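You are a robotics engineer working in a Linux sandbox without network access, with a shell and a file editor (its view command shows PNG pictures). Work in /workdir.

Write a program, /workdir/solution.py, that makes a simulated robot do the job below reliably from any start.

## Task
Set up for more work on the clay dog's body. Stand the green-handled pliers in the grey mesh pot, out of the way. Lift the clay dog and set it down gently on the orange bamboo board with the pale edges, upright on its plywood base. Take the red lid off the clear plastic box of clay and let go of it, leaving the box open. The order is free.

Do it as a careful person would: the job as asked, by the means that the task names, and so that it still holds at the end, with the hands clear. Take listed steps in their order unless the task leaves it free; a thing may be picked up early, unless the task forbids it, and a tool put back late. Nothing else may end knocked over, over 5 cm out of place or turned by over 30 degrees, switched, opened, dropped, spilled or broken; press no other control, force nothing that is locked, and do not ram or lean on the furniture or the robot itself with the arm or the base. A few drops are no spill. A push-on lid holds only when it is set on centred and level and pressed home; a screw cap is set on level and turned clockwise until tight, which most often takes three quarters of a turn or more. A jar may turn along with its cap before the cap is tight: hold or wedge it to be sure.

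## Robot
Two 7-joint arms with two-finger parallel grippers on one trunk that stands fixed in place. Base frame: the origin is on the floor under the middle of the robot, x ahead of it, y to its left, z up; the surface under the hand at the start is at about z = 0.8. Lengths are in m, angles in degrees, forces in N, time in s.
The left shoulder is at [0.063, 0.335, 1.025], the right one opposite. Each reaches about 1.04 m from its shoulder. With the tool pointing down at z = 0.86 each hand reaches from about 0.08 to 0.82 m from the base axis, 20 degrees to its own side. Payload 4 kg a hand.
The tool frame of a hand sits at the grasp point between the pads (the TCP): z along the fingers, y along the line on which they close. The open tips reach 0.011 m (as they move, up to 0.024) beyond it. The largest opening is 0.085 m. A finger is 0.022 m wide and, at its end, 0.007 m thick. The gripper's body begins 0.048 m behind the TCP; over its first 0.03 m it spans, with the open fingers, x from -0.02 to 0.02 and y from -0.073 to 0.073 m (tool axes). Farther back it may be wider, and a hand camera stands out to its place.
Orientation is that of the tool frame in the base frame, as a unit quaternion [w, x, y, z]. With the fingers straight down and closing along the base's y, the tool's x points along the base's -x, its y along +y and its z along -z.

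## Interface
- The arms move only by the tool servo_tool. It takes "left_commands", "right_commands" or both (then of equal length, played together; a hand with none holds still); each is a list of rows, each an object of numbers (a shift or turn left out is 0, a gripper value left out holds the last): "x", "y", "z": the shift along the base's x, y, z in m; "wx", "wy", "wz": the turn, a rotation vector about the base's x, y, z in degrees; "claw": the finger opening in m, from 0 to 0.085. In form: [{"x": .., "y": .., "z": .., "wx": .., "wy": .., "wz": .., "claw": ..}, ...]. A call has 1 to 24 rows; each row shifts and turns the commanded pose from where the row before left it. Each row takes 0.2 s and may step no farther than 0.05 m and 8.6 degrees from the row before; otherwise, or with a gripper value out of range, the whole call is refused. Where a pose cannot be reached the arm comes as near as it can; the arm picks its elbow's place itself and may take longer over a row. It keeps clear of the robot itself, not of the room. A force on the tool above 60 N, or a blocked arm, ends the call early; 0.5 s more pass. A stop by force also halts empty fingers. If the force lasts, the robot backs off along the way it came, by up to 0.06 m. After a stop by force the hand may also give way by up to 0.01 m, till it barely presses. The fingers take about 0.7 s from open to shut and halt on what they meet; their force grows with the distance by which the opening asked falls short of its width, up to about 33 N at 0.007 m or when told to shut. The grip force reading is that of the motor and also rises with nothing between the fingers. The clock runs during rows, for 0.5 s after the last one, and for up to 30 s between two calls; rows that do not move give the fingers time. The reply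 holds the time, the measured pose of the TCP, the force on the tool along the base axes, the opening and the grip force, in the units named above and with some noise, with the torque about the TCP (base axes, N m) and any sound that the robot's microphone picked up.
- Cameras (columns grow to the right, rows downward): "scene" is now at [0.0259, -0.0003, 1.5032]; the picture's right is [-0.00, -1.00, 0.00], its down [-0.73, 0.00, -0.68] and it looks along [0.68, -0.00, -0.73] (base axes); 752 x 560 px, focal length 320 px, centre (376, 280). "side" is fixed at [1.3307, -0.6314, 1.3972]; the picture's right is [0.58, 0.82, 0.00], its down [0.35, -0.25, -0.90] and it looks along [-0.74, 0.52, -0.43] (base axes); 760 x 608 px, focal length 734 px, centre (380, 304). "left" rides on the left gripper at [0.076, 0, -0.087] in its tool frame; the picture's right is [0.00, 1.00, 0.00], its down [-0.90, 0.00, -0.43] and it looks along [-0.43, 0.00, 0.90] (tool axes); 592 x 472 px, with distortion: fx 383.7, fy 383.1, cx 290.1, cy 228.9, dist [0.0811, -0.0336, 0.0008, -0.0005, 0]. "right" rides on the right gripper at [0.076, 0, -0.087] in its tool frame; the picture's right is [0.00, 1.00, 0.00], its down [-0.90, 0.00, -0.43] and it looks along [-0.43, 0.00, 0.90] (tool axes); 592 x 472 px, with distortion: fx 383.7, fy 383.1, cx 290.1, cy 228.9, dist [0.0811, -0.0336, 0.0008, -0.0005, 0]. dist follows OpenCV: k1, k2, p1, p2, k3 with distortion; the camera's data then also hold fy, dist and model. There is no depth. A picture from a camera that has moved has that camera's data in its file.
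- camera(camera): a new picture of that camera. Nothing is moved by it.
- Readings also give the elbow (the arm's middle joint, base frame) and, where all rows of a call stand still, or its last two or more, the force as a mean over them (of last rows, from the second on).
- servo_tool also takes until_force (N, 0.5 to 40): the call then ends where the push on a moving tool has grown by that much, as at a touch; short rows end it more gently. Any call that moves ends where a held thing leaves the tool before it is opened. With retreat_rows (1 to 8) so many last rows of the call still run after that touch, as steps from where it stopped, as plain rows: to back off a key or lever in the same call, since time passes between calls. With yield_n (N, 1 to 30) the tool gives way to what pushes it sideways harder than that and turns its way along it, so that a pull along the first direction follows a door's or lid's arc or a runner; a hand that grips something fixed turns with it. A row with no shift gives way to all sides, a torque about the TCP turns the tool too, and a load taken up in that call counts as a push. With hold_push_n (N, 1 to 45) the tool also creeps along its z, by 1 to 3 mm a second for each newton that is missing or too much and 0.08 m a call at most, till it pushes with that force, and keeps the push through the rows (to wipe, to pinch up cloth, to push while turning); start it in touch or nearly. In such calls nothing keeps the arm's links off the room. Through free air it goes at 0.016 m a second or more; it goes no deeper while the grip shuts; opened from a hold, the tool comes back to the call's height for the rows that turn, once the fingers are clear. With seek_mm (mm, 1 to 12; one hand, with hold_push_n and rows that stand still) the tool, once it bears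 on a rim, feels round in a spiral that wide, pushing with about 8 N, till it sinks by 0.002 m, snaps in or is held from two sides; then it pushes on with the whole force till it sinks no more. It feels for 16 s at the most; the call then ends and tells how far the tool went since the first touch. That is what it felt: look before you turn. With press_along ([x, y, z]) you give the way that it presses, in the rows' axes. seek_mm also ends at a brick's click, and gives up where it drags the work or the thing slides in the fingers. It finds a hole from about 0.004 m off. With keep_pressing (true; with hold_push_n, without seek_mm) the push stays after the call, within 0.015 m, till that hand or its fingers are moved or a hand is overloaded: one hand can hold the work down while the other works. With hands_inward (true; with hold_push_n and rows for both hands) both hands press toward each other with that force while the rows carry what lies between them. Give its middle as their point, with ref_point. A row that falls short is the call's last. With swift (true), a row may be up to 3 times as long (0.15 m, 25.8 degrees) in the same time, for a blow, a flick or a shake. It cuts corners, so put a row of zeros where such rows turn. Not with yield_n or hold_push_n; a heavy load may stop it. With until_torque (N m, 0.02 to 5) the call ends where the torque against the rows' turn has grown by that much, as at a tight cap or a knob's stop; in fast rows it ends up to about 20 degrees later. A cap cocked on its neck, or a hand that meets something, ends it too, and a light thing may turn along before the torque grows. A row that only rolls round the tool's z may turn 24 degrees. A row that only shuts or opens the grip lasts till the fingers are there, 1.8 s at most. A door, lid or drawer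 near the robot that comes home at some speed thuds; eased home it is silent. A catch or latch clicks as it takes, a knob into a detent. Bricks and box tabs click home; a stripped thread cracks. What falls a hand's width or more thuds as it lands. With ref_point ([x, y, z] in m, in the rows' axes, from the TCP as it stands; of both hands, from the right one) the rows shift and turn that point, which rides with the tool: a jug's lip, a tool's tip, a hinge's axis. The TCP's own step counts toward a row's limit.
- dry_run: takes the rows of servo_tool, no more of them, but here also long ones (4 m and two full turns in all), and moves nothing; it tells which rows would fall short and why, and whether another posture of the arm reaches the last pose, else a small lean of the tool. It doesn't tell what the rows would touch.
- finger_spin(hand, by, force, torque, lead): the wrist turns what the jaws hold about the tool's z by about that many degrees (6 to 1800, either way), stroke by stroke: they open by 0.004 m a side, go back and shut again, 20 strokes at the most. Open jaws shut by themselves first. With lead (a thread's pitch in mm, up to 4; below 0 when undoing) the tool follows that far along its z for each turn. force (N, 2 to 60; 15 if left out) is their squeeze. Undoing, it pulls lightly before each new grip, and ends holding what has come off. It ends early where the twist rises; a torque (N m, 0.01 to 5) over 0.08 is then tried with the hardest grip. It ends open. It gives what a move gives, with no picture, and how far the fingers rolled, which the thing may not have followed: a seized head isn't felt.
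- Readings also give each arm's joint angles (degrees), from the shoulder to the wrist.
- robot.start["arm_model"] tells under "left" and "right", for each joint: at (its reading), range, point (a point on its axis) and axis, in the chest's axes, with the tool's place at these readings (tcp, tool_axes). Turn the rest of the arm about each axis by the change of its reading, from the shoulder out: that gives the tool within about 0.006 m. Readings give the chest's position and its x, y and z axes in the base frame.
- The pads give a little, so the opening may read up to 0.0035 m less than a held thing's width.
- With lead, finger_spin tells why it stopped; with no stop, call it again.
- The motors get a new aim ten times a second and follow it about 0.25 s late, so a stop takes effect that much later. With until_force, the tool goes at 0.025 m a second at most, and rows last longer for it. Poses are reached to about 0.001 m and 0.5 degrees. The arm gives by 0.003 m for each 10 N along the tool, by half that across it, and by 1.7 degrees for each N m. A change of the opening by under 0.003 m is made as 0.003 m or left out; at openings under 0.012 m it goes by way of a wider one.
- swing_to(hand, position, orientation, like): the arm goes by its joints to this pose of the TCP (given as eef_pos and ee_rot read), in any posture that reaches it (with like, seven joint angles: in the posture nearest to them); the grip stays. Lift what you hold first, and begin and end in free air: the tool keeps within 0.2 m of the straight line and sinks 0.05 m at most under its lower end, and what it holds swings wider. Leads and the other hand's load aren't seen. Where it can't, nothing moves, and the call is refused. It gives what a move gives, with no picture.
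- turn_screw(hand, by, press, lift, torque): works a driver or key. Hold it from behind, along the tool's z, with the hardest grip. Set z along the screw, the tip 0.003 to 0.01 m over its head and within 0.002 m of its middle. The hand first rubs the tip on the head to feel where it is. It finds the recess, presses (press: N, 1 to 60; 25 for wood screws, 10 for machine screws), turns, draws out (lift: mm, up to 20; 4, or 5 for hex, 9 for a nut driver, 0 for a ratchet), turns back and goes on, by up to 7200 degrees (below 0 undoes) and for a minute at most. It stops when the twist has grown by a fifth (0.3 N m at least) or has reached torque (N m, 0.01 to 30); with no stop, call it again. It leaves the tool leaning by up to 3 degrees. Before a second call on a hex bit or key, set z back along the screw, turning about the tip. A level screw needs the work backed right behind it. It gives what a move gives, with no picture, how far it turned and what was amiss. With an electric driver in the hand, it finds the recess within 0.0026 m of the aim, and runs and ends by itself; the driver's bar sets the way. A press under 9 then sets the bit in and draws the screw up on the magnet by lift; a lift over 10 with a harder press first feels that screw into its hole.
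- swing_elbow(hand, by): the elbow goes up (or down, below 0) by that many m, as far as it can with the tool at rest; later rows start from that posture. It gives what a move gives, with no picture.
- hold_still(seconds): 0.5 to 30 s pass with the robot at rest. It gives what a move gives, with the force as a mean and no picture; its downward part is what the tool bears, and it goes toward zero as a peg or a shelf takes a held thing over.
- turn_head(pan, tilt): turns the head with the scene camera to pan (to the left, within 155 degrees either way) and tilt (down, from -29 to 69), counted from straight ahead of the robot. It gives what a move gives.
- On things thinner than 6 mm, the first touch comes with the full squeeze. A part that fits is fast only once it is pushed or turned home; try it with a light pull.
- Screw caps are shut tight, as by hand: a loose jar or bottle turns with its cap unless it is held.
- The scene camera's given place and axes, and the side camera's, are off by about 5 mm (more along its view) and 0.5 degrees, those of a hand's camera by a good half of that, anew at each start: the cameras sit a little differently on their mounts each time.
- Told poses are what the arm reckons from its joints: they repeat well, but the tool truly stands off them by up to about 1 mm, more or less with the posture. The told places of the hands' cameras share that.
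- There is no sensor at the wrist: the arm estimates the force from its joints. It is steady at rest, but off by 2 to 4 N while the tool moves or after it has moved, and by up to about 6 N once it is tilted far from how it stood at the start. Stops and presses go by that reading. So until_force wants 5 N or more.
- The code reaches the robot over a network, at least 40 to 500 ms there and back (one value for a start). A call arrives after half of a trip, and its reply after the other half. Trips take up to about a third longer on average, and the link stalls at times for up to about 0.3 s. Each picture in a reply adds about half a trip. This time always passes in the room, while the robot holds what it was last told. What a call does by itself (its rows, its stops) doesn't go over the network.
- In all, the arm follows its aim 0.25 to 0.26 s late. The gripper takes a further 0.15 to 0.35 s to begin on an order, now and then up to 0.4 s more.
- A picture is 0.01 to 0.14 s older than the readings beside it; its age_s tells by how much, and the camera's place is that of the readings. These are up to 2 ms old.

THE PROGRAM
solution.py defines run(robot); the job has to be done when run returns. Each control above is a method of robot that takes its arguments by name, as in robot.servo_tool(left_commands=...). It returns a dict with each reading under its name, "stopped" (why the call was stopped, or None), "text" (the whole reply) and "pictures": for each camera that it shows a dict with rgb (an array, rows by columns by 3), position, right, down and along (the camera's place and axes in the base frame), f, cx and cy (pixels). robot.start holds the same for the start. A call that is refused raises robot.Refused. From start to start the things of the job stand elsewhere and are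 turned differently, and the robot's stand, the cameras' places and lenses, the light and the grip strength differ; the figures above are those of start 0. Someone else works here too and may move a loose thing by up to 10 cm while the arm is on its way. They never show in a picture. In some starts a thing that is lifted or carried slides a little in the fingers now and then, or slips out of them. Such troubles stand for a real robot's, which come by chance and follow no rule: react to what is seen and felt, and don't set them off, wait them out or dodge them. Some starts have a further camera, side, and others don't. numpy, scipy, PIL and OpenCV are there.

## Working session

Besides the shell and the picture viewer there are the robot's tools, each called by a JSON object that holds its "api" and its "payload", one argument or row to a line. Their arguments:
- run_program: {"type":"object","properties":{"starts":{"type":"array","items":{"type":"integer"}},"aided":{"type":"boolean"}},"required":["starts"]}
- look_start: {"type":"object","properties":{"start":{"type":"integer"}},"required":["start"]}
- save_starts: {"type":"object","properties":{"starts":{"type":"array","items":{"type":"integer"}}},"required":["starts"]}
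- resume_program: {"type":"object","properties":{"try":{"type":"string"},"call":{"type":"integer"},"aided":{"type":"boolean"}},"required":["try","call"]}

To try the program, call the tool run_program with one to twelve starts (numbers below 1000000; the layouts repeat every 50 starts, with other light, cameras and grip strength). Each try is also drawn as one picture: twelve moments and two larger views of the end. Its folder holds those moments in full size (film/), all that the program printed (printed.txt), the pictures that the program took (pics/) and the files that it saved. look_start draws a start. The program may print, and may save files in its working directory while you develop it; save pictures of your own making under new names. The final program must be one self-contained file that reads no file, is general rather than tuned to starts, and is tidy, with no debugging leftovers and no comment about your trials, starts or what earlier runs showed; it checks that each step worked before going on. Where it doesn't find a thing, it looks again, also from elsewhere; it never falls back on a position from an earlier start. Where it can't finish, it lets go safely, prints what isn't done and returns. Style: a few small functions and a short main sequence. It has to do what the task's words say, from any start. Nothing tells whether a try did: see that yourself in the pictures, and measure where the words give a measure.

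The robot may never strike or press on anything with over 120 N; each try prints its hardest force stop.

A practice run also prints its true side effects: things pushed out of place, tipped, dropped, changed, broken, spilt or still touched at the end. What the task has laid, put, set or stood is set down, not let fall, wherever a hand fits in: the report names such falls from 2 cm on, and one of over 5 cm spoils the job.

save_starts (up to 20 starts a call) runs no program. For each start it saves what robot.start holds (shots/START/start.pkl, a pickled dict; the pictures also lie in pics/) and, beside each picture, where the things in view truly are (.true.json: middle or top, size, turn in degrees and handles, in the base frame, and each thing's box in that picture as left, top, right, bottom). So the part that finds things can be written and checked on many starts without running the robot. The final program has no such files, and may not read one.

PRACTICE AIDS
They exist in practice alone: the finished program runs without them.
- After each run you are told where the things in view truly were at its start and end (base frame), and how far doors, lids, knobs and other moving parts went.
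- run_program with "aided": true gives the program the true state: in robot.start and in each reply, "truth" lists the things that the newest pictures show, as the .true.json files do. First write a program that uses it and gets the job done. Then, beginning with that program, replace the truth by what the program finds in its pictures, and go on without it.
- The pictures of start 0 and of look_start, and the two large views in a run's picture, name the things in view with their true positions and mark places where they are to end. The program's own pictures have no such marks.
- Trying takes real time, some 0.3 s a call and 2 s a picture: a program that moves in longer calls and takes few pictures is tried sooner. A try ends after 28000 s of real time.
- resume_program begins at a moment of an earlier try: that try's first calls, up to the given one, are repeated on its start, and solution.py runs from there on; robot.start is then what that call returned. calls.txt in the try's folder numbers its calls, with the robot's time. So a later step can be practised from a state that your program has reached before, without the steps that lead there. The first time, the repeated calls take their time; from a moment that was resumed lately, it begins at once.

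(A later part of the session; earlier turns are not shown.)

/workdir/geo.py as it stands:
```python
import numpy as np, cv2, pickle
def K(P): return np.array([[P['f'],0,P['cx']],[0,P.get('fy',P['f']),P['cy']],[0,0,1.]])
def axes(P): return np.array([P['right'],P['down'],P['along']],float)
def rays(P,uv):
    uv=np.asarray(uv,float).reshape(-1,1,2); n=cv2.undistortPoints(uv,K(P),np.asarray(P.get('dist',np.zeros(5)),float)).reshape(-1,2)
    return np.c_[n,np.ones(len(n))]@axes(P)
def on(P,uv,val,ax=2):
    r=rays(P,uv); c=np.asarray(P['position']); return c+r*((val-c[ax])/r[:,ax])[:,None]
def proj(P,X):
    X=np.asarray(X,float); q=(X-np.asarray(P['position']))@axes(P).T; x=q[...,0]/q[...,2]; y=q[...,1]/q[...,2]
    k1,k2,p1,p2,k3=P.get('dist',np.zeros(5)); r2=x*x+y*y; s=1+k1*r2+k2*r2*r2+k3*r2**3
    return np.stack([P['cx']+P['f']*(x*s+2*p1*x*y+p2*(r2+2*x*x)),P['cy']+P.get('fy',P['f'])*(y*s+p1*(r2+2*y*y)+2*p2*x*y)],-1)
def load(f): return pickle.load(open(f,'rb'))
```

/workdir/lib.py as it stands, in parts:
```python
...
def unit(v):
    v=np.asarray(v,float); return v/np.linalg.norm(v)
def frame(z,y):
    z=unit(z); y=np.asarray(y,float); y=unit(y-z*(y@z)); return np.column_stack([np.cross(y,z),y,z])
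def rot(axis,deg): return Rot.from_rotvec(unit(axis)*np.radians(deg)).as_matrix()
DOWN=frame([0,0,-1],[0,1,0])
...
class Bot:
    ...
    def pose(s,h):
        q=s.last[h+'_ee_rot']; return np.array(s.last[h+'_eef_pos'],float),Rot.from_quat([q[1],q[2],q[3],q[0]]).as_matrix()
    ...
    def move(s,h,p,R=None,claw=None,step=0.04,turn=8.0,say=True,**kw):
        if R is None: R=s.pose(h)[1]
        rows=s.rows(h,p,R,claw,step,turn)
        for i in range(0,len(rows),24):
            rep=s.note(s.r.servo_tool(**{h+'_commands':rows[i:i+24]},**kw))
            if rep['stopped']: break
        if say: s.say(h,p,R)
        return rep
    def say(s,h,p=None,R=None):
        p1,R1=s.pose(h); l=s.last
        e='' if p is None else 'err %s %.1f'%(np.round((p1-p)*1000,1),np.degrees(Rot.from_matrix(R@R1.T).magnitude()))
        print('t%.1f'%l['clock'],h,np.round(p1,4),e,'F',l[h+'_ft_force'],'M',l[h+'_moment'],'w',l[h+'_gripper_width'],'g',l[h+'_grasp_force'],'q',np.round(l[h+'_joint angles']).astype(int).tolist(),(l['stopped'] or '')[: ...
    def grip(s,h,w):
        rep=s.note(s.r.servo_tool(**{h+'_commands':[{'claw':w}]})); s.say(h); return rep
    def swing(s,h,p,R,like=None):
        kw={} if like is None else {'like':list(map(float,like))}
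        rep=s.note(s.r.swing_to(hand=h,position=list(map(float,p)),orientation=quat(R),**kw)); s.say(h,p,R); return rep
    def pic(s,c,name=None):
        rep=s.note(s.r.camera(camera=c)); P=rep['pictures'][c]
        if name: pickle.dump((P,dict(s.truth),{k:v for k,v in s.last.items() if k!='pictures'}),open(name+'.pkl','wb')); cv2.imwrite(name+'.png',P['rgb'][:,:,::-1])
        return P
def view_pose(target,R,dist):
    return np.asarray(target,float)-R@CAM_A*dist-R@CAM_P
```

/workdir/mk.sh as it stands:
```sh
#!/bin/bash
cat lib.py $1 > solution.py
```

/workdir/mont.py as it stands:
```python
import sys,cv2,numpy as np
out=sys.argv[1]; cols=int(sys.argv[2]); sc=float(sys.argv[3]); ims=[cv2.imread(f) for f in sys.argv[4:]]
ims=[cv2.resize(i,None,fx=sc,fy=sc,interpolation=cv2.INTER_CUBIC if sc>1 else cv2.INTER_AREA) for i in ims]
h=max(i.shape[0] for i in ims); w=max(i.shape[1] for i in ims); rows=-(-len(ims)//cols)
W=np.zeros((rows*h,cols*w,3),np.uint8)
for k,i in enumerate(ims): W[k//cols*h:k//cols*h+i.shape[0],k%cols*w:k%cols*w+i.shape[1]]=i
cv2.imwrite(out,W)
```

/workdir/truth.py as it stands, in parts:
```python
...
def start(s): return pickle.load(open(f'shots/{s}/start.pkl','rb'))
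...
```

```bash
cd /workdir
cat >> lib.py <<'E'

class Kin:
    def __init__(s,start,h):
        m=start['arm_model'][h]; A=np.array(start['chest axes'],float).T; c=np.array(start['chest position'],float)
        s.at=np.radians(m['at']); s.lim=np.radians(m['range']); s.pt=np.array(m['point'])@A.T+c
        s.ax=np.array([unit(a) for a in m['axis']])@A.T; s.tcp=A@np.array(m['tcp'])+c; s.R=A@np.array(m['tool_axes']).T
        u,_,v=np.linalg.svd(s.R); s.R=u@v
    def fk(s,q):
        R=np.eye(3); t=np.zeros(3); P=[]; A=[]
        for p,a,d in zip(s.pt,s.ax,q-s.at):
            P.append(R@p+t); A.append(R@a)
            Q=cv2.Rodrigues(a*d)[0]; t=t+R@(p-Q@p); R=R@Q
        return R@s.tcp+t,R@s.R,np.array(P),np.array(A)
    def ik(s,p,R,q,it=60,margin=np.radians(3)):
        q=np.array(q,float)
        for _ in range(it):
            p0,R0,P,A=s.fk(q); e=np.r_[p-p0,0.3*cv2.Rodrigues(R@R0.T)[0].ravel()]
            if np.linalg.norm(e)<3e-4: return q
            J=np.vstack([np.cross(A,p0-P).T,0.3*A.T])
            dq=J.T@np.linalg.solve(J@J.T+1e-4*np.eye(6),e)
            stuck=((q<=s.lim[:,0]+margin)&(dq<0))|((q>=s.lim[:,1]-margin)&(dq>0))
            if stuck.any():
                J[:,stuck]=0; dq=J.T@np.linalg.solve(J@J.T+1e-4*np.eye(6),e)
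            q=np.clip(q+dq*min(1,0.4/np.abs(dq).max()),s.lim[:,0]+margin,s.lim[:,1]-margin)
        return None
E
cat > k1.py <<'E'
from lib import *; import truth
np.set_printoptions(precision=3,suppress=True,linewidth=150)
st=truth.start(0); rng=np.random.default_rng(0)
def sols(h,p,R,n=60):
    k=Kin(st,h); out=[]
    for i in range(n):
        q0=k.at+rng.normal(0,1,7)*[1,.6,1,.5,1,.8,2]; q=k.ik(np.array(p),R,np.clip(q0,k.lim[:,0],k.lim[:,1]))
        if q is not None: out.append((np.degrees(q),k.fk(q)[2][3]))
    return out
if __name__=='__main__':
    k=Kin(st,'right'); print(k.fk(np.radians([-26,59,-73,113,-86,28,155]))[:2])
    for xc,yc in [(0.42,0.07),(0.42,0.02),(0.52,0.12)]:
        th=np.radians(20); R=frame([np.cos(th),0,-np.sin(th)],[0,-1,0]); print(R[:,0])
        for q,e in sorted(sols('right',[xc-0.058,yc,0.82],R,25),key=lambda s:-s[1][2])[:12]: print(np.round(q),e)
E
python3 k1.py
```

```text
(array([0.443, 0.093, 1.113]), array([[-0.011,  1.   ,  0.007],
       [ 0.01 , -0.007,  1.   ],
       [ 1.   ,  0.011, -0.01 ]]))
[0.342 0.    0.94 ]
[ 102.   61.   20.  114.   82.   53. -171.] [-0.013  0.032  1.226]
[  74.   62.  -20.  113.   96.   87. -172.] [0.169 0.026 1.221]
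[  70.   64.  -26.  113.   98.   93. -171.] [0.197 0.022 1.21 ]
[ -68.  -67. -141.  113. -106.  -36.   14.] [-0.103  0.024  1.184]
[  60.   71.  -41.  113.  104.  107. -169.] [0.261 0.01  1.169]
[  60.   71.  -42.  113.  -75. -108.   12.] [0.267 0.009 1.164]
[  59.   72.  -44.  113.  -75. -110.   12.] [0.274 0.007 1.158]
[ -54.  -82. -117.  112. -155.  -15.   57.] [-0.195  0.001  1.078]
[ 130.   84.   66.  115. -172.  -15.   71.] [-0.203 -0.004  1.06 ]
[ 130.   84.   66.  115. -172.  -15.   71.] [-0.204 -0.004  1.06 ]
[ -52.  -86. -112.  112.    1.   14. -101.] [-0.208 -0.006  1.05 ]
[136. 104.  86. 115. -64.  30. -44.] [-0.224 -0.038  0.917]
[0.342 0.    0.94 ]
[  56.   73.  -45.  122.  -75. -113.    4.] [ 0.29  -0.001  1.151]
[ -57.  -76. -125.  122. -108.  -17.    9.] [-0.176  0.006  1.12 ]
[ -57.  -77. -124.  122.   71.   16. -169.] [-0.178  0.005  1.116]
[ -55.  -79. -121.  122. -117.  -13.   17.] [-0.191  0.     1.098]
[ -51.  -85. -114.  121.   18.    7. -119.] [-0.213 -0.011  1.056]
[ -50.  -89. -110.  121.  -28.    8.  -74.] [-0.224 -0.019  1.028]
[ -47.  -96. -102.  121.  -65.   16.  -39.] [-0.235 -0.034  0.971]
[ -46.  -98. -101.  121.  -69.   19.  -36.] [-0.236 -0.038  0.958]
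[ -45. -117.  -83.  121.  -84.   44.  -27.] [-0.211 -0.076  0.826]
[ -46. -123.  -77.  121.  -87.   52.  -26.] [-0.192 -0.087  0.79 ]
[ -46. -123.  -77.  121.  -87.   52.  -26.] [-0.192 -0.087  0.79 ]
[0.342 0.    0.94 ]
[ -77.  -72. -133.  100. -108.  -27.   25.] [-0.043  0.059  1.148]
[  46.   77.  -51.  100.  -57. -108.   33.] [ 0.352 -0.044  1.124]
[  44.   79.  -53.  100.  -55. -110.   34.] [ 0.36  -0.048  1.113]
[  44.   79.  -54.  100.  126.  111. -145.] [ 0.363 -0.05   1.108]
[  43.   81.  -57.  100.  -52. -113.   37.] [ 0.37  -0.055  1.096]
[ -68.  -85. -112.  100. -168.  -12.   74.] [-0.109  0.055  1.054]
[ 115.   86.   68.  103. -172.  -12.   77.] [-0.11   0.054  1.051]
[ -67.  -89. -107.  100.  -17.   13.  -79.] [-0.119  0.051  1.025]
[-64. -98. -97. 100. -55.  20. -47.] [-0.131  0.04   0.963]
[ -64. -102.  -92.  100.  115.  -26.  140.] [-0.131  0.033  0.93 ]
[119. 102.  88. 103. 115. -26. 140.] [-0.131  0.033  0.93 ]
[119. 102.  88. 103. 115. -26. 140.] [-0.131  0.033  0.929]
```

```bash
cd /workdir; cat > e5.py <<'E'
def run(robot):
    b=Bot(robot); T=b.truth; c=np.array(T['lid']['centre'])
    b.move('left',[0.5,0.25,1.1],DOWN)
    th=np.radians(20); R=frame([np.cos(th),0,-np.sin(th)],[0,-1,0])
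    g=np.array([c[0]-0.056,c[1],0.8185])
    pre=g+[-0.045,0,0.02]
    b.swing('right',pre+[0.03,0,0.15],R,like=[70,50,-26,113,-82,-93,9]); b.pic('side','s0')
    b.move('right',pre+[0,0,0.06],R); b.pic('right','r0')
    b.move('right',pre,R,step=0.02); b.pic('right','r1'); print(b.last['text'])
    b.move('right',g+[-0.02,0,0.002],R,step=0.005,until_force=5)
    b.move('right',g,R,step=0.005,until_force=5); b.pic('right','r2')
    b.grip('right',0.0); b.pic('side','s1'); print(T['scrap box'])
    Rl=rot([0,0,1],180)@DOWN
    Rl=rot([0,1,0],10)@Rl
    p=c+[-0.035,0.043,0]; p[2]=0.91
    b.move('left',[0.5,0.2,1.05],rot([0,0,1],-90)@DOWN)
    b.move('left',p+[0.03,0,0.1],Rl,claw=0.03)
    b.move('left',p,Rl)
    b.move('left',p-[0,0,0.035],Rl,step=0.002,until_force=5)
    p=b.pose('left')[0]+[0,0,0.0008]
    b.move('left',p,Rl)
    b.grip('left',0.0); b.pic('side','s2'); b.pic('scene','c2'); print(T['lid'],T['scrap box'])
    for i,dz in enumerate([0.003,0.006,0.009,0.012,0.016,0.02,0.025,0.03,0.05]):
        b.move('left',p+[0,0,dz],Rl,step=0.002); b.say('right')
    b.pic('side','s3');b.pic('right','r3'); print(T['lid'],T['scrap box'])
E
./mk.sh e5.py
```

```text
(no output)
```

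{"api": "run_program", "payload": {
  "starts": [0],
  "aided": true
}}

```text
start 0: the program ran to its end; ended at 84 s after 36 calls; force stops 0; side effects: scrap box is still touched; picture: runs/008_start0/film.png
truly, at the start (base frame, m): long-nosed pliers middle [0.743, 0.158, 0.871], turned -121.0 degrees; tool pot middle [0.36, 0.421, 0.849], turned -120.0 degrees; clay dog model middle [0.507, -0.322, 0.923], turned 179.0 degrees; bamboo board middle [0.838, 0.102, 0.86], turned -69.0 degrees; scrap box middle [0.42, 0.07, 0.83], turned 0.0 degrees; lid middle [0.42, 0.07, 0.859], turned 0.0 degrees; thick clay roll middle [0.418, 0.072, 0.82]; steel spatula middle [0.695, -0.138, 0.858], turned -95.0 degrees; purple clay shaper middle [0.74, -0.136, 0.858], turned -107.0 degrees; clay strip middle [0.467, -0.369, 0.823]; clay nugget middle [0.762, -0.205, 0.86]
truly, at the end (base frame, m): long-nosed pliers middle [0.743, 0.158, 0.871], turned -121.0 degrees; tool pot middle [0.36, 0.421, 0.849], turned -120.0 degrees; clay dog model middle [0.507, -0.322, 0.923], turned 179.0 degrees; bamboo board middle [0.838, 0.102, 0.86], turned -69.0 degrees; scrap box middle [0.421, 0.071, 0.83], turned -1.0 degrees; thick clay roll middle [0.419, 0.073, 0.82]; lid middle [0.421, 0.071, 0.859], turned -1.0 degrees; middle bench drawer middle [0.521, -0.05, 0.663], slid to 0.0 (shut 0.0, open 0.36); steel spatula middle [0.695, -0.138, 0.858], turned -95.0 degrees; pliers arm middle [0.775, 0.167, 0.871], turned to 0.0 degrees (shut 0.0, open 32.0); purple clay shaper middle [0.74, -0.136, 0.858], turned -107.0 degrees
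truly, parts that move: pliers arm turns from 0 (shut) to 32 (open) degrees: 0 at the start, 0 to 0 on the way, 0 at the end; middle bench drawer slides from 0 (shut) to 360 (open) mm: 0 at the start, 0 to 0 on the way, 0 at the end
2.6 -0.6 -7.3] 69.4 F [1.1, -2.5, -1.6] M [0.47, 0.21, -0.1] w 0.0 g 26.5 q [-8, 85, -132, 116, 69, 117, 176]  
t68.8 right [0.3637 0.0706 0.8192]  F [1.8, 1.5, 2.7] M [-0.13, 0.42, -0.15] w 0.0768 g 32.7 q [75, 62, -18, 113, -85, -85, 8]  
t70.0 left [0.3532 0.1337 0.9373] err [ -3.5  -0.8 -10.4] 69.5 F [1.3, -2.3, -1.8] M [0.4, 0.37, -0.19] w 0.0 g 26.5 q [-8, 85, -132, 117, 69, 117, 175]  
t70.0 right [0.3637 0.0707 0.8192]  F [2.2, 1.4, 3.1] M [-0.11, 0.57, -0.15] w 0.0768 g 32.3 q [75, 62, -18, 113, -85, -85, 8]  
t71.2 left [0.3522 0.1338 0.9374] err [ -4.5  -0.7 -13.3] 69.0 F [1.1, -2.2, -2.2] M [0.33, 0.33, -0.15] w 0.0 g 27.2 q [-8, 86, -132, 117, 69, 117, 175]  
t71.2 right [0.3636 0.0707 0.8192]  F [1.8, 1.4, 2.7] M [-0.02, 0.53, -0.13] w 0.0768 g 32.5 q [75, 62, -18, 113, -85, -85, 8]  
t72.3 left [0.3509 0.134  0.9374] err [ -5.8  -0.5 -17.3] 68.6 F [1.1, -2.7, -2.4] M [0.46, 0.32, -0.09] w 0.0 g 26.3 q [-8, 86, -132, 117, 69, 117, 176]  
t72.3 right [0.3636 0.0707 0.8192]  F [1.3, 1.7, 3.2] M [0.03, 0.49, -0.12] w 0.0768 g 33.0 q [75, 62, -18, 113, -85, -85, 8]  
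t73.5 left [0.3502 0.1328 0.9374] err [ -6.5  -1.7 -21.3] 68.6 F [0.5, -2.3, -2.7] M [0.28, 0.07, -0.08] w 0.0 g 27.0 q [-7, 85, -132, 117, 69, 117, 175]  
t73.5 right [0.3636 0.0707 0.8192]  F [1.7, 1.5, 2.6] M [-0.01, 0.55, -0.13] w 0.0768 g 32.3 q [75, 62, -18, 113, -85, -85, 8]  
t74.6 left [0.349  0.1329 0.9374] err [ -7.7  -1.6 -26.3] 68.6 F [0.3, -1.9, -2.8] M [0.22, 0.13, -0.03] w 0.0 g 26.7 q [-7, 85, -132, 117, 69, 117, 175]  
t74.6 right [0.3636 0.0707 0.8192]  F [1.8, 1.2, 2.6] M [-0.02, 0.56, -0.14] w 0.0768 g 32.2 q [75, 62, -18, 113, -85, -85, 8]  
t75.8 left [0.348  0.133  0.9375] err [ -8.7  -1.5 -31.2] 68.0 F [0.7, -2.1, -1.9] M [0.16, 0.05, -0.13] w 0.0 g 26.2 q [-7, 85, -132, 117, 69, 117, 176]  
t75.8 right [0.3636 0.0707 0.8192]  F [2.0, 1.4, 2.6] M [-0.1, 0.57, -0.15] w 0.0768 g 33.5 q [75, 62, -18, 113, -85, -85, 8]  
t82.8 left [0.3275 0.1302 0.9413] err [-29.2  -4.3 -47.4] 63.1 F [1.6, -1.3, -0.8] M [0.19, 0.32, 0.02] w 0.0 g 26.5 q [-5, 84, -133, 120, 66, 117, 176]  
t82.8 right [0.3636 0.0707 0.8192]  F [1.5, 1.5, 2.9] M [-0.1, 0.42, -0.14] w 0.0768 g 32.6 q [75, 62, -18, 113, -85, -85, 8]  
{'name': 'lid', 'centre': [0.421, 0.071, 0.859], 'size': [0.17, 0.098, 0.017], 'yaw': -1.0, 'tilt': 0, 'foot_top_z': [0.851, 0.868]} {'name': 'scrap box', 'centre': [0.421, 0.071, 0.83], 'size': [0.162, 0.09, 0.061], 'yaw': -1.0, 'tilt': 0, 'foot_top_z': [0.8, 0.861]}
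```

```bash
cd /workdir; cut -c1-170 runs/008_start0/printed.txt | grep ^t | head -9;  head -14 runs/008_start0/calls.txt | tail -6; cd runs/008_start0; python3 ../../mont.py ../../view/a.png 3 0.8 r0.png r1.png r2.png s1.png c2.png; cd ../..; cat > k2.py <<'E'
from k1 import *
for yaw,tilt in [(180,10),(0,0),(0,10),(-90,0)]:
    R=rot([0,1,0],tilt)@rot([0,0,1],yaw)@DOWN; print(yaw,tilt)
    for q,e in sorted(sols('left',[0.385,0.113,0.89],R,12),key=lambda s:-s[1][2])[:5]: print(np.round(q),e)
E
python3 k2.py
```

```text
t2.7 left [0.4992 0.2501 1.1007] err [-0.8  0.1  0.7] 0.1 F [-0.1, -0.2, -2.0] M [-0.04, 0.1, -0.01] w 0.0851 g 0.0 q [19, 18, 12, 74, -4, 88, 173]  
t12.9 right [0.3486 0.0696 0.9887] err [-0.4 -0.4  0.2] 0.3 F [1.2, 0.5, 1.8] M [0.08, 0.43, 0.02] w 0.0851 g 0.1 q [73, 38, -24, 114, -95, -87, 29]  
t15.2 right [0.3189 0.0697 0.8981] err [-0.1 -0.3 -0.4] 0.2 F [2.1, 2.2, 2.0] M [-0.07, 0.4, -0.26] w 0.0851 g 0.1 q [78, 52, -23, 115, -94, -89, 15]  
t17.4 right [0.3194 0.0711 0.838 ] err [ 0.4  1.1 -0.5] 0.5 F [0.9, 1.3, 1.9] M [-0.11, 0.31, -0.03] w 0.0851 g 0.0 q [80, 60, -20, 114, -91, -88, 8]  
t20.6 right [0.3438 0.0686 0.8212] err [-0.2 -1.4  0.7] 0.3 F [1.7, 1.0, 1.3] M [-0.05, 0.29, -0.08] w 0.0851 g 0.0 q [78, 62, -19, 114, -87, -86, 7]  
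t22.5 right [0.3641 0.0707 0.8189] err [0.1 0.7 0.4] 0.3 F [1.0, 1.2, 2.2] M [-0.09, 0.4, -0.11] w 0.0851 g 0.1 q [75, 62, -18, 113, -85, -85, 8]  
t25.2 right [0.3636 0.0708 0.8191]  F [1.1, 1.2, 2.6] M [0.0, 0.5, -0.13] w 0.0768 g 31.9 q [75, 62, -18, 113, -85, -85, 8]  
t29.2 left [0.5002 0.2132 1.0639] err [ 0.2 13.2 13.9] 25.5 F [0.6, -0.8, -0.2] M [0.05, -0.09, 0.05] w 0.0851 g 0.1 q [-20, 63, -115, 78, 66, 117, 175]  
t32.2 left [0.4981 0.2126 1.0622] err [83.1 99.6 52.2] 115.2 F [0.4, -0.7, 0.0] M [0.27, 0.06, 0.0] w 0.0297 g 0.0 q [-20, 63, -115, 78, 66, 117, 176]  
9 22.5 s servo_tool
10 23.0 s camera
11 25.2 s servo_tool
12 25.7 s camera
13 29.2 s servo_tool
14 32.2 s servo_tool
180 10
[ 36.  28.   9. 103. 170. -59. 158.] [0.222 0.219 1.397]
[  7.  32. -34. 101.  13.  60. -45.] [0.282 0.311 1.382]
[ 64.  35.  51. 104. -32.  67.   1.] [0.176 0.115 1.367]
[ 73.  44.  71. 104. -44.  77.  13.] [0.158 0.048 1.321]
[ 76.  55.  86. 104. -53.  88.  23.] [ 0.155 -0.006  1.259]
0 0
[ 38.  22.   6. 111.  -3.  47. 150.] [0.189 0.235 1.414]
[ 33.  22.  -0. 110.   0.  47. 146.] [0.197 0.246 1.414]
[ 42.  22.  12. 111.  -6.  47. 153.] [0.183 0.225 1.413]
[-123.  -26. -143.  110.  -20.   51.  170.] [0.149 0.163 1.401]
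[-122.  -26. -142.  110.  -20.   51.  170.] [0.147 0.16  1.4  ]
0 10
[-160.  -28.  171.  103.   -1.   59.  152.] [0.238 0.245 1.397]
[ 39.  28.  13. 103. -12.  60. 160.] [0.218 0.21  1.396]
[ 43.  28.  19. 103. -15.  60. 163.] [0.211 0.197 1.394]
[ 17.  29. -18. 102.   4.  59. 144.] [0.257 0.276 1.393]
[ 11.  31. -28. 102.   9.  59. 139.] [0.271 0.297 1.387]
-90 0
[  38.   22.    5.  111.   -3.   47. -121.] [0.19  0.236 1.414]
[164. -66.  81. 112.  65.  89. 172.] [0.432 0.424 1.199]
[164. -66.  81. 112.  65.  89. 172.] [0.431 0.424 1.199]
[-12.  66. -98. 109.  65.  89. 172.] [0.432 0.424 1.199]
[-12.  66. -98. 109.  65.  89. 172.] [0.432 0.424 1.199]
```

View /workdir/view/a.png

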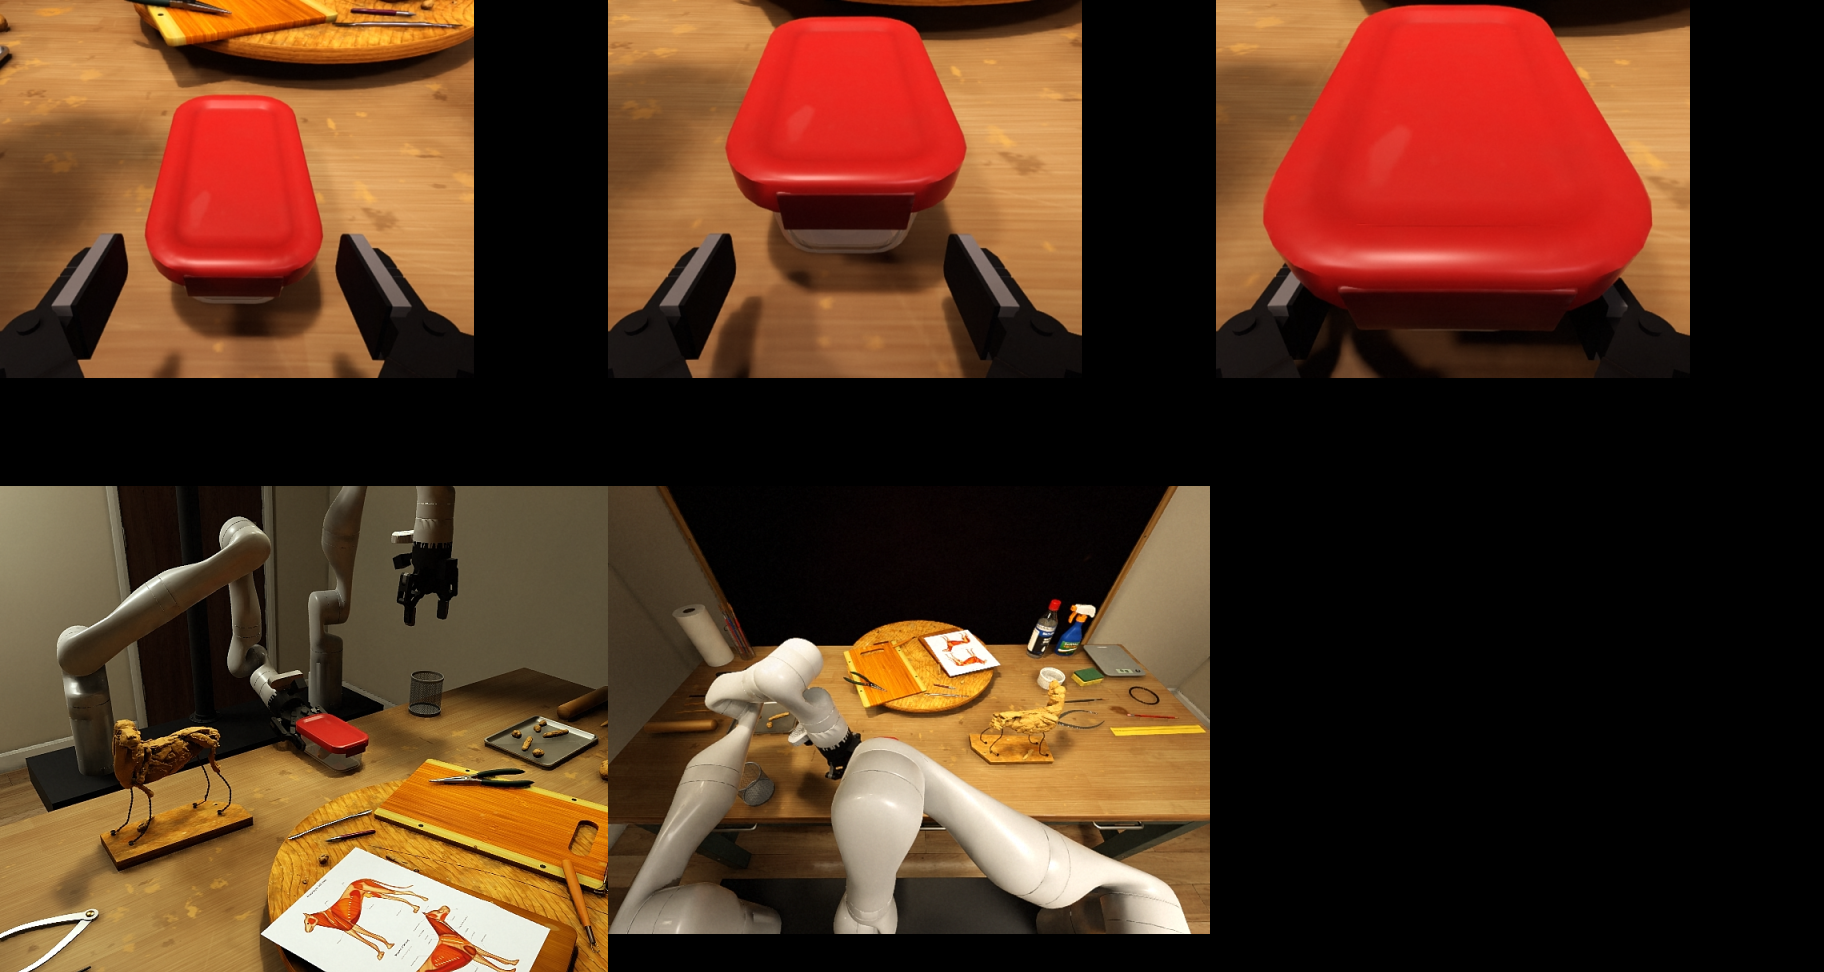

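```bash
cd /workdir
cat > e6.py <<'E'
def run(robot):
    b=Bot(robot); T=b.truth; c=np.array([0.42,0.07,0.859])
    Rl=rot([0,0,1],180)@DOWN
    Rl=rot([0,1,0],10)@Rl
    p=c+[-0.035,0.043,0]; p[2]=0.91
    b.swing('left',p+[0.05,0.02,0.12],Rl,like=[30,28,0,100,0,60,-30])
    b.move('left',p+[0.01,0,0.03],Rl,claw=0.03)
    b.move('left',p,Rl)
    b.move('left',p-[0,0,0.035],Rl,step=0.002,until_force=5)
    p=b.pose('left')[0]+[0,0,0.0008]
    b.move('left',p,Rl)
    b.grip('left',0.0); b.pic('side','s2'); b.pic('right','r2'); print(T['lid'],T['scrap box'])
    for i,dz in enumerate([0.003,0.006,0.009,0.012,0.016,0.02,0.025,0.03,0.05]):
        b.move('left',p+[0,0,dz],Rl,step=0.002); print('     ',b.last['right_ft_force'],b.last['right_moment'],b.last['right_gripper_width'])
    b.pic('side','s3');b.pic('right','r3'); print(T['lid'],T['scrap box'])
E
./mk.sh e6.py
```

```text
(no output)
```

{"api": "resume_program", "payload": {
  "try": "008_start0",
  "call": 11,
  "aided": true
}}

```text
start 0: the program ran to its end; ended at 65 s after 19 calls; force stops 0; side effects: scrap box is still touched; scrap box/cap is still touched; picture: runs/009_start0/film.png
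truly, at the start (base frame, m): long-nosed pliers middle [0.743, 0.158, 0.871], turned -121.0 degrees; tool pot middle [0.36, 0.421, 0.849], turned -120.0 degrees; clay dog model middle [0.507, -0.322, 0.923], turned 179.0 degrees; bamboo board middle [0.838, 0.102, 0.86], turned -69.0 degrees; scrap box middle [0.42, 0.07, 0.83], turned 0.0 degrees; lid middle [0.42, 0.07, 0.859], turned 0.0 degrees; thick clay roll middle [0.418, 0.072, 0.82]; steel spatula middle [0.695, -0.138, 0.858], turned -95.0 degrees; purple clay shaper middle [0.74, -0.136, 0.858], turned -107.0 degrees; clay strip middle [0.467, -0.369, 0.823]; clay nugget middle [0.762, -0.205, 0.86]
truly, at the end (base frame, m): long-nosed pliers middle [0.743, 0.158, 0.871], turned -121.0 degrees; tool pot middle [0.36, 0.421, 0.849], turned -120.0 degrees; clay dog model middle [0.507, -0.322, 0.923], turned 179.0 degrees; bamboo board middle [0.838, 0.102, 0.86], turned -69.0 degrees; scrap box middle [0.421, 0.071, 0.83], turned -1.0 degrees; thick clay roll middle [0.419, 0.073, 0.82]; lid middle [0.42, 0.07, 0.908], turned 0.0 degrees; middle bench drawer middle [0.521, -0.05, 0.663], slid to 0.0 (shut 0.0, open 0.36); steel spatula middle [0.695, -0.138, 0.858], turned -95.0 degrees; pliers arm middle [0.775, 0.167, 0.871], turned to 0.0 degrees (shut 0.0, open 32.0); purple clay shaper middle [0.74, -0.136, 0.858], turned -107.0 degrees; clay pellet middle [0.599, 0.477, 0.812]; clay coil middle [0.642, 0.458, 0.81]
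truly, parts that move: pliers arm turns from 0 (shut) to 32 (open) degrees: 0 at the start, 0 to 0 on the way, 0 at the end; middle bench drawer slides from 0 (shut) to 360 (open) mm: 0 at the start, 0 to 0 on the way, 0 at the end
7 g 0.1 q [22, 28, -10, 102, 0, 58, -32]  
t46.9 left [0.386  0.1141 0.8894]  F [1.5, 2.4, -1.6] M [-0.3, 0.4, 0.07] w 0.012 g 32.9 q [22, 28, -10, 102, 0, 58, -32]  
{'name': 'lid', 'centre': [0.421, 0.071, 0.859], 'size': [0.17, 0.098, 0.017], 'yaw': -1.0, 'tilt': 0, 'foot_top_z': [0.851, 0.868]} {'name': 'scrap box', 'centre': [0.421, 0.071, 0.83], 'size': [0.162, 0.09, 0.061], 'yaw': -1.0, 'tilt': 0, 'foot_top_z': [0.8, 0.861]}
t49.6 left [0.3849 0.114  0.8903] err [-0.2  0.7 -2. ] 0.5 F [3.6, 4.6, -4.1] M [-0.07, 0.56, 0.06] w 0.012 g 32.9 q [23, 28, -10, 102, 0, 58, -32]  
      [-0.8, -2.1, 3.1] [0.13, 0.29, -0.1] 0.0768
t51.2 left [0.3854 0.1143 0.8936] err [ 0.3  1.  -1.7] 0.4 F [2.6, 3.9, -8.6] M [0.09, 0.35, -0.11] w 0.012 g 33.1 q [22, 28, -11, 102, 0, 59, -31]  
      [-0.1, -2.6, 6.8] [0.4, -0.01, -0.17] 0.0768
t52.8 left [0.3844 0.1123 0.9009] err [-0.7 -1.   2.6] 0.3 F [2.1, 2.3, -3.7] M [0.02, 0.37, -0.27] w 0.012 g 33.1 q [22, 28, -11, 101, -1, 60, -32]  
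      [1.0, -2.1, 3.1] [0.09, 0.4, 0.03] 0.0768
t54.1 left [0.3857 0.112  0.9031] err [ 0.6 -1.3  1.8] 0.4 F [2.0, -0.3, -1.3] M [-0.04, 0.26, -0.04] w 0.012 g 32.5 q [22, 27, -11, 101, -1, 61, -32]  
      [1.0, 0.4, 1.8] [0.0, 0.35, -0.01] 0.0768
t55.5 left [0.3847 0.1137 0.9048] err [-0.4  0.4 -0.5] 0.3 F [1.7, -1.6, -1.2] M [0.08, 0.31, -0.04] w 0.012 g 32.8 q [22, 27, -11, 101, -1, 61, -32]  
      [1.1, 0.2, 1.7] [0.01, 0.36, -0.02] 0.0768
t57.1 left [0.3844 0.1128 0.9091] err [-0.7 -0.5 -0.2] 0.5 F [2.7, -1.0, -0.4] M [0.06, 0.45, -0.04] w 0.012 g 32.9 q [22, 26, -11, 101, 0, 61, -32]  
      [1.2, 0.1, 2.0] [0.02, 0.36, -0.03] 0.0768
t58.8 left [0.3859 0.1141 0.9145] err [0.8 0.8 0.2] 0.4 F [1.8, -2.2, -0.6] M [0.1, 0.28, 0.05] w 0.012 g 33.1 q [22, 26, -11, 100, -1, 63, -32]  
      [1.2, -0.2, 1.9] [0.07, 0.35, 0.0] 0.0768
t60.3 left [0.3849 0.1128 0.919 ] err [-0.2 -0.5 -0.3] 0.5 F [2.2, -1.1, -1.8] M [-0.01, 0.35, 0.04] w 0.012 g 32.4 q [22, 26, -11, 100, 0, 63, -32]  
      [1.2, -0.1, 1.8] [0.06, 0.36, -0.01] 0.0768
t63.5 left [0.3844 0.113  0.9388] err [-0.7 -0.3 -0.5] 0.3 F [1.0, -1.3, -1.1] M [0.09, 0.14, -0.09] w 0.012 g 32.6 q [22, 24, -11, 98, -1, 66, -32]  
      [1.1, -0.1, 1.9] [0.06, 0.37, -0.01] 0.0768
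{'name': 'lid', 'centre': [0.42, 0.07, 0.908], 'size': [0.17, 0.098, 0.017], 'yaw': 0.0, 'tilt': 2, 'foot_top_z': [0.896, 0.92]} {'name': 'scrap box', 'centre': [0.421, 0.071, 0.83], 'size': [0.162, 0.09, 0.061], 'yaw': -1.0, 'tilt': 0, 'foot_top_z': [0.8, 0.861]}
```

```bash
cd /workdir
cat >> lib.py <<'E'

def hand(az,tilt,spin=0):
    "fingers lean `tilt` from straight down toward azimuth az, camera on the far/upper side, then spun about the vertical"
    return rot([0,0,1],az)@rot([0,1,0],-tilt)@rot([0,0,1],180+spin)@DOWN
def posture(k,h,p,R,near=None,n=14):
    rng=np.random.default_rng(0); best=None
    for i in range(n):
        az=np.arctan2(p[1]-k.pt[1][1],p[0]-k.pt[1][0])
        q0=np.radians([0,35,0,80,0,50,-90 if i%2 else 0]); q0[0]=az*(1 if h=='right' else -1)
        if i>1: q0=q0+rng.normal(0,1,7)*[.5,.3,.6,.3,1.2,.8,1.5]
        q=k.ik(np.array(p,float),R,np.clip(q0,k.lim[:,0],k.lim[:,1]))
        if q is None or q[1]<0: continue
        P=k.fk(q)[2]; m=np.minimum(q-k.lim[:,0],k.lim[:,1]-q); m[3]+=0.3
        c=-P[3][2]*3+np.sum(np.maximum(0,0.6-m)**2)*3+0.1*abs(q[4])+0.1*abs(q[2])
        if best is None or c<best[0]: best=(c,q)
    return None if best is None else np.degrees(best[1])
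def go(b,h,p,R):
    k=Kin(b.r.start,h) if 'arm_model' in b.r.start else b.kin[h]
    q=posture(k,h,p,R)
    if q is None: print('NO IK',h,p); return False
    b.swing(h,p,R,like=q); return True
E
cat > e7.py <<'E'
def pair(b,h,name,base=0.05):
    p,R=b.pose(h); b.pic(h,name+'_a'); b.move(h,p+R[:,1]*base,R,say=False); b.pic(h,name+'_b')
def run(robot):
    b=Bot(robot); T=b.truth; T0=dict(T)
    dog=np.array(T['clay dog model']['centre']); pl=np.array(T['long-nosed pliers']['centre']); bo=np.array(T['bamboo board']['centre']); pot=np.array(T['tool pot']['centre'])
    R=hand(0,25)
    go(b,'left',[0.48,0.28,1.28],R); go(b,'right',[0.47,-0.27,1.3],R)
    b.pic('left','lsurvey'); pair(b,'right','rsurvey',0.06)
    b.move('right',view_pose([dog[0]-0.02,dog[1]+0.025,1.0],R,0.29),R); pair(b,'right','dogtop')
    b.move('left',view_pose([pot[0]-0.01,pot[1],0.9],R,0.26),R); b.pic('left','pot')
    R=hand(-10,45)
    b.move('left',view_pose(bo-[0.05,0,0],R,0.42),R); pair(b,'left','board')
    R=hand(-10,40)
    b.move('left',view_pose(pl,R,0.26),R); b.pic('left','pliers')
    b.move('left',[0.45,0.3,1.25],hand(0,25))
    for i,(az,t) in enumerate([(0,75),(70,75),(-70,75)]):
        R=hand(az,t); p=view_pose([dog[0],dog[1],0.94],R,0.32)
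        try:
            if go(b,'right',p,R): pair(b,'right','dogside%d'%i,0.04)
        except robot.Refused as e: print(e)
E
./mk.sh e7.py
```

```text
(no output)
```

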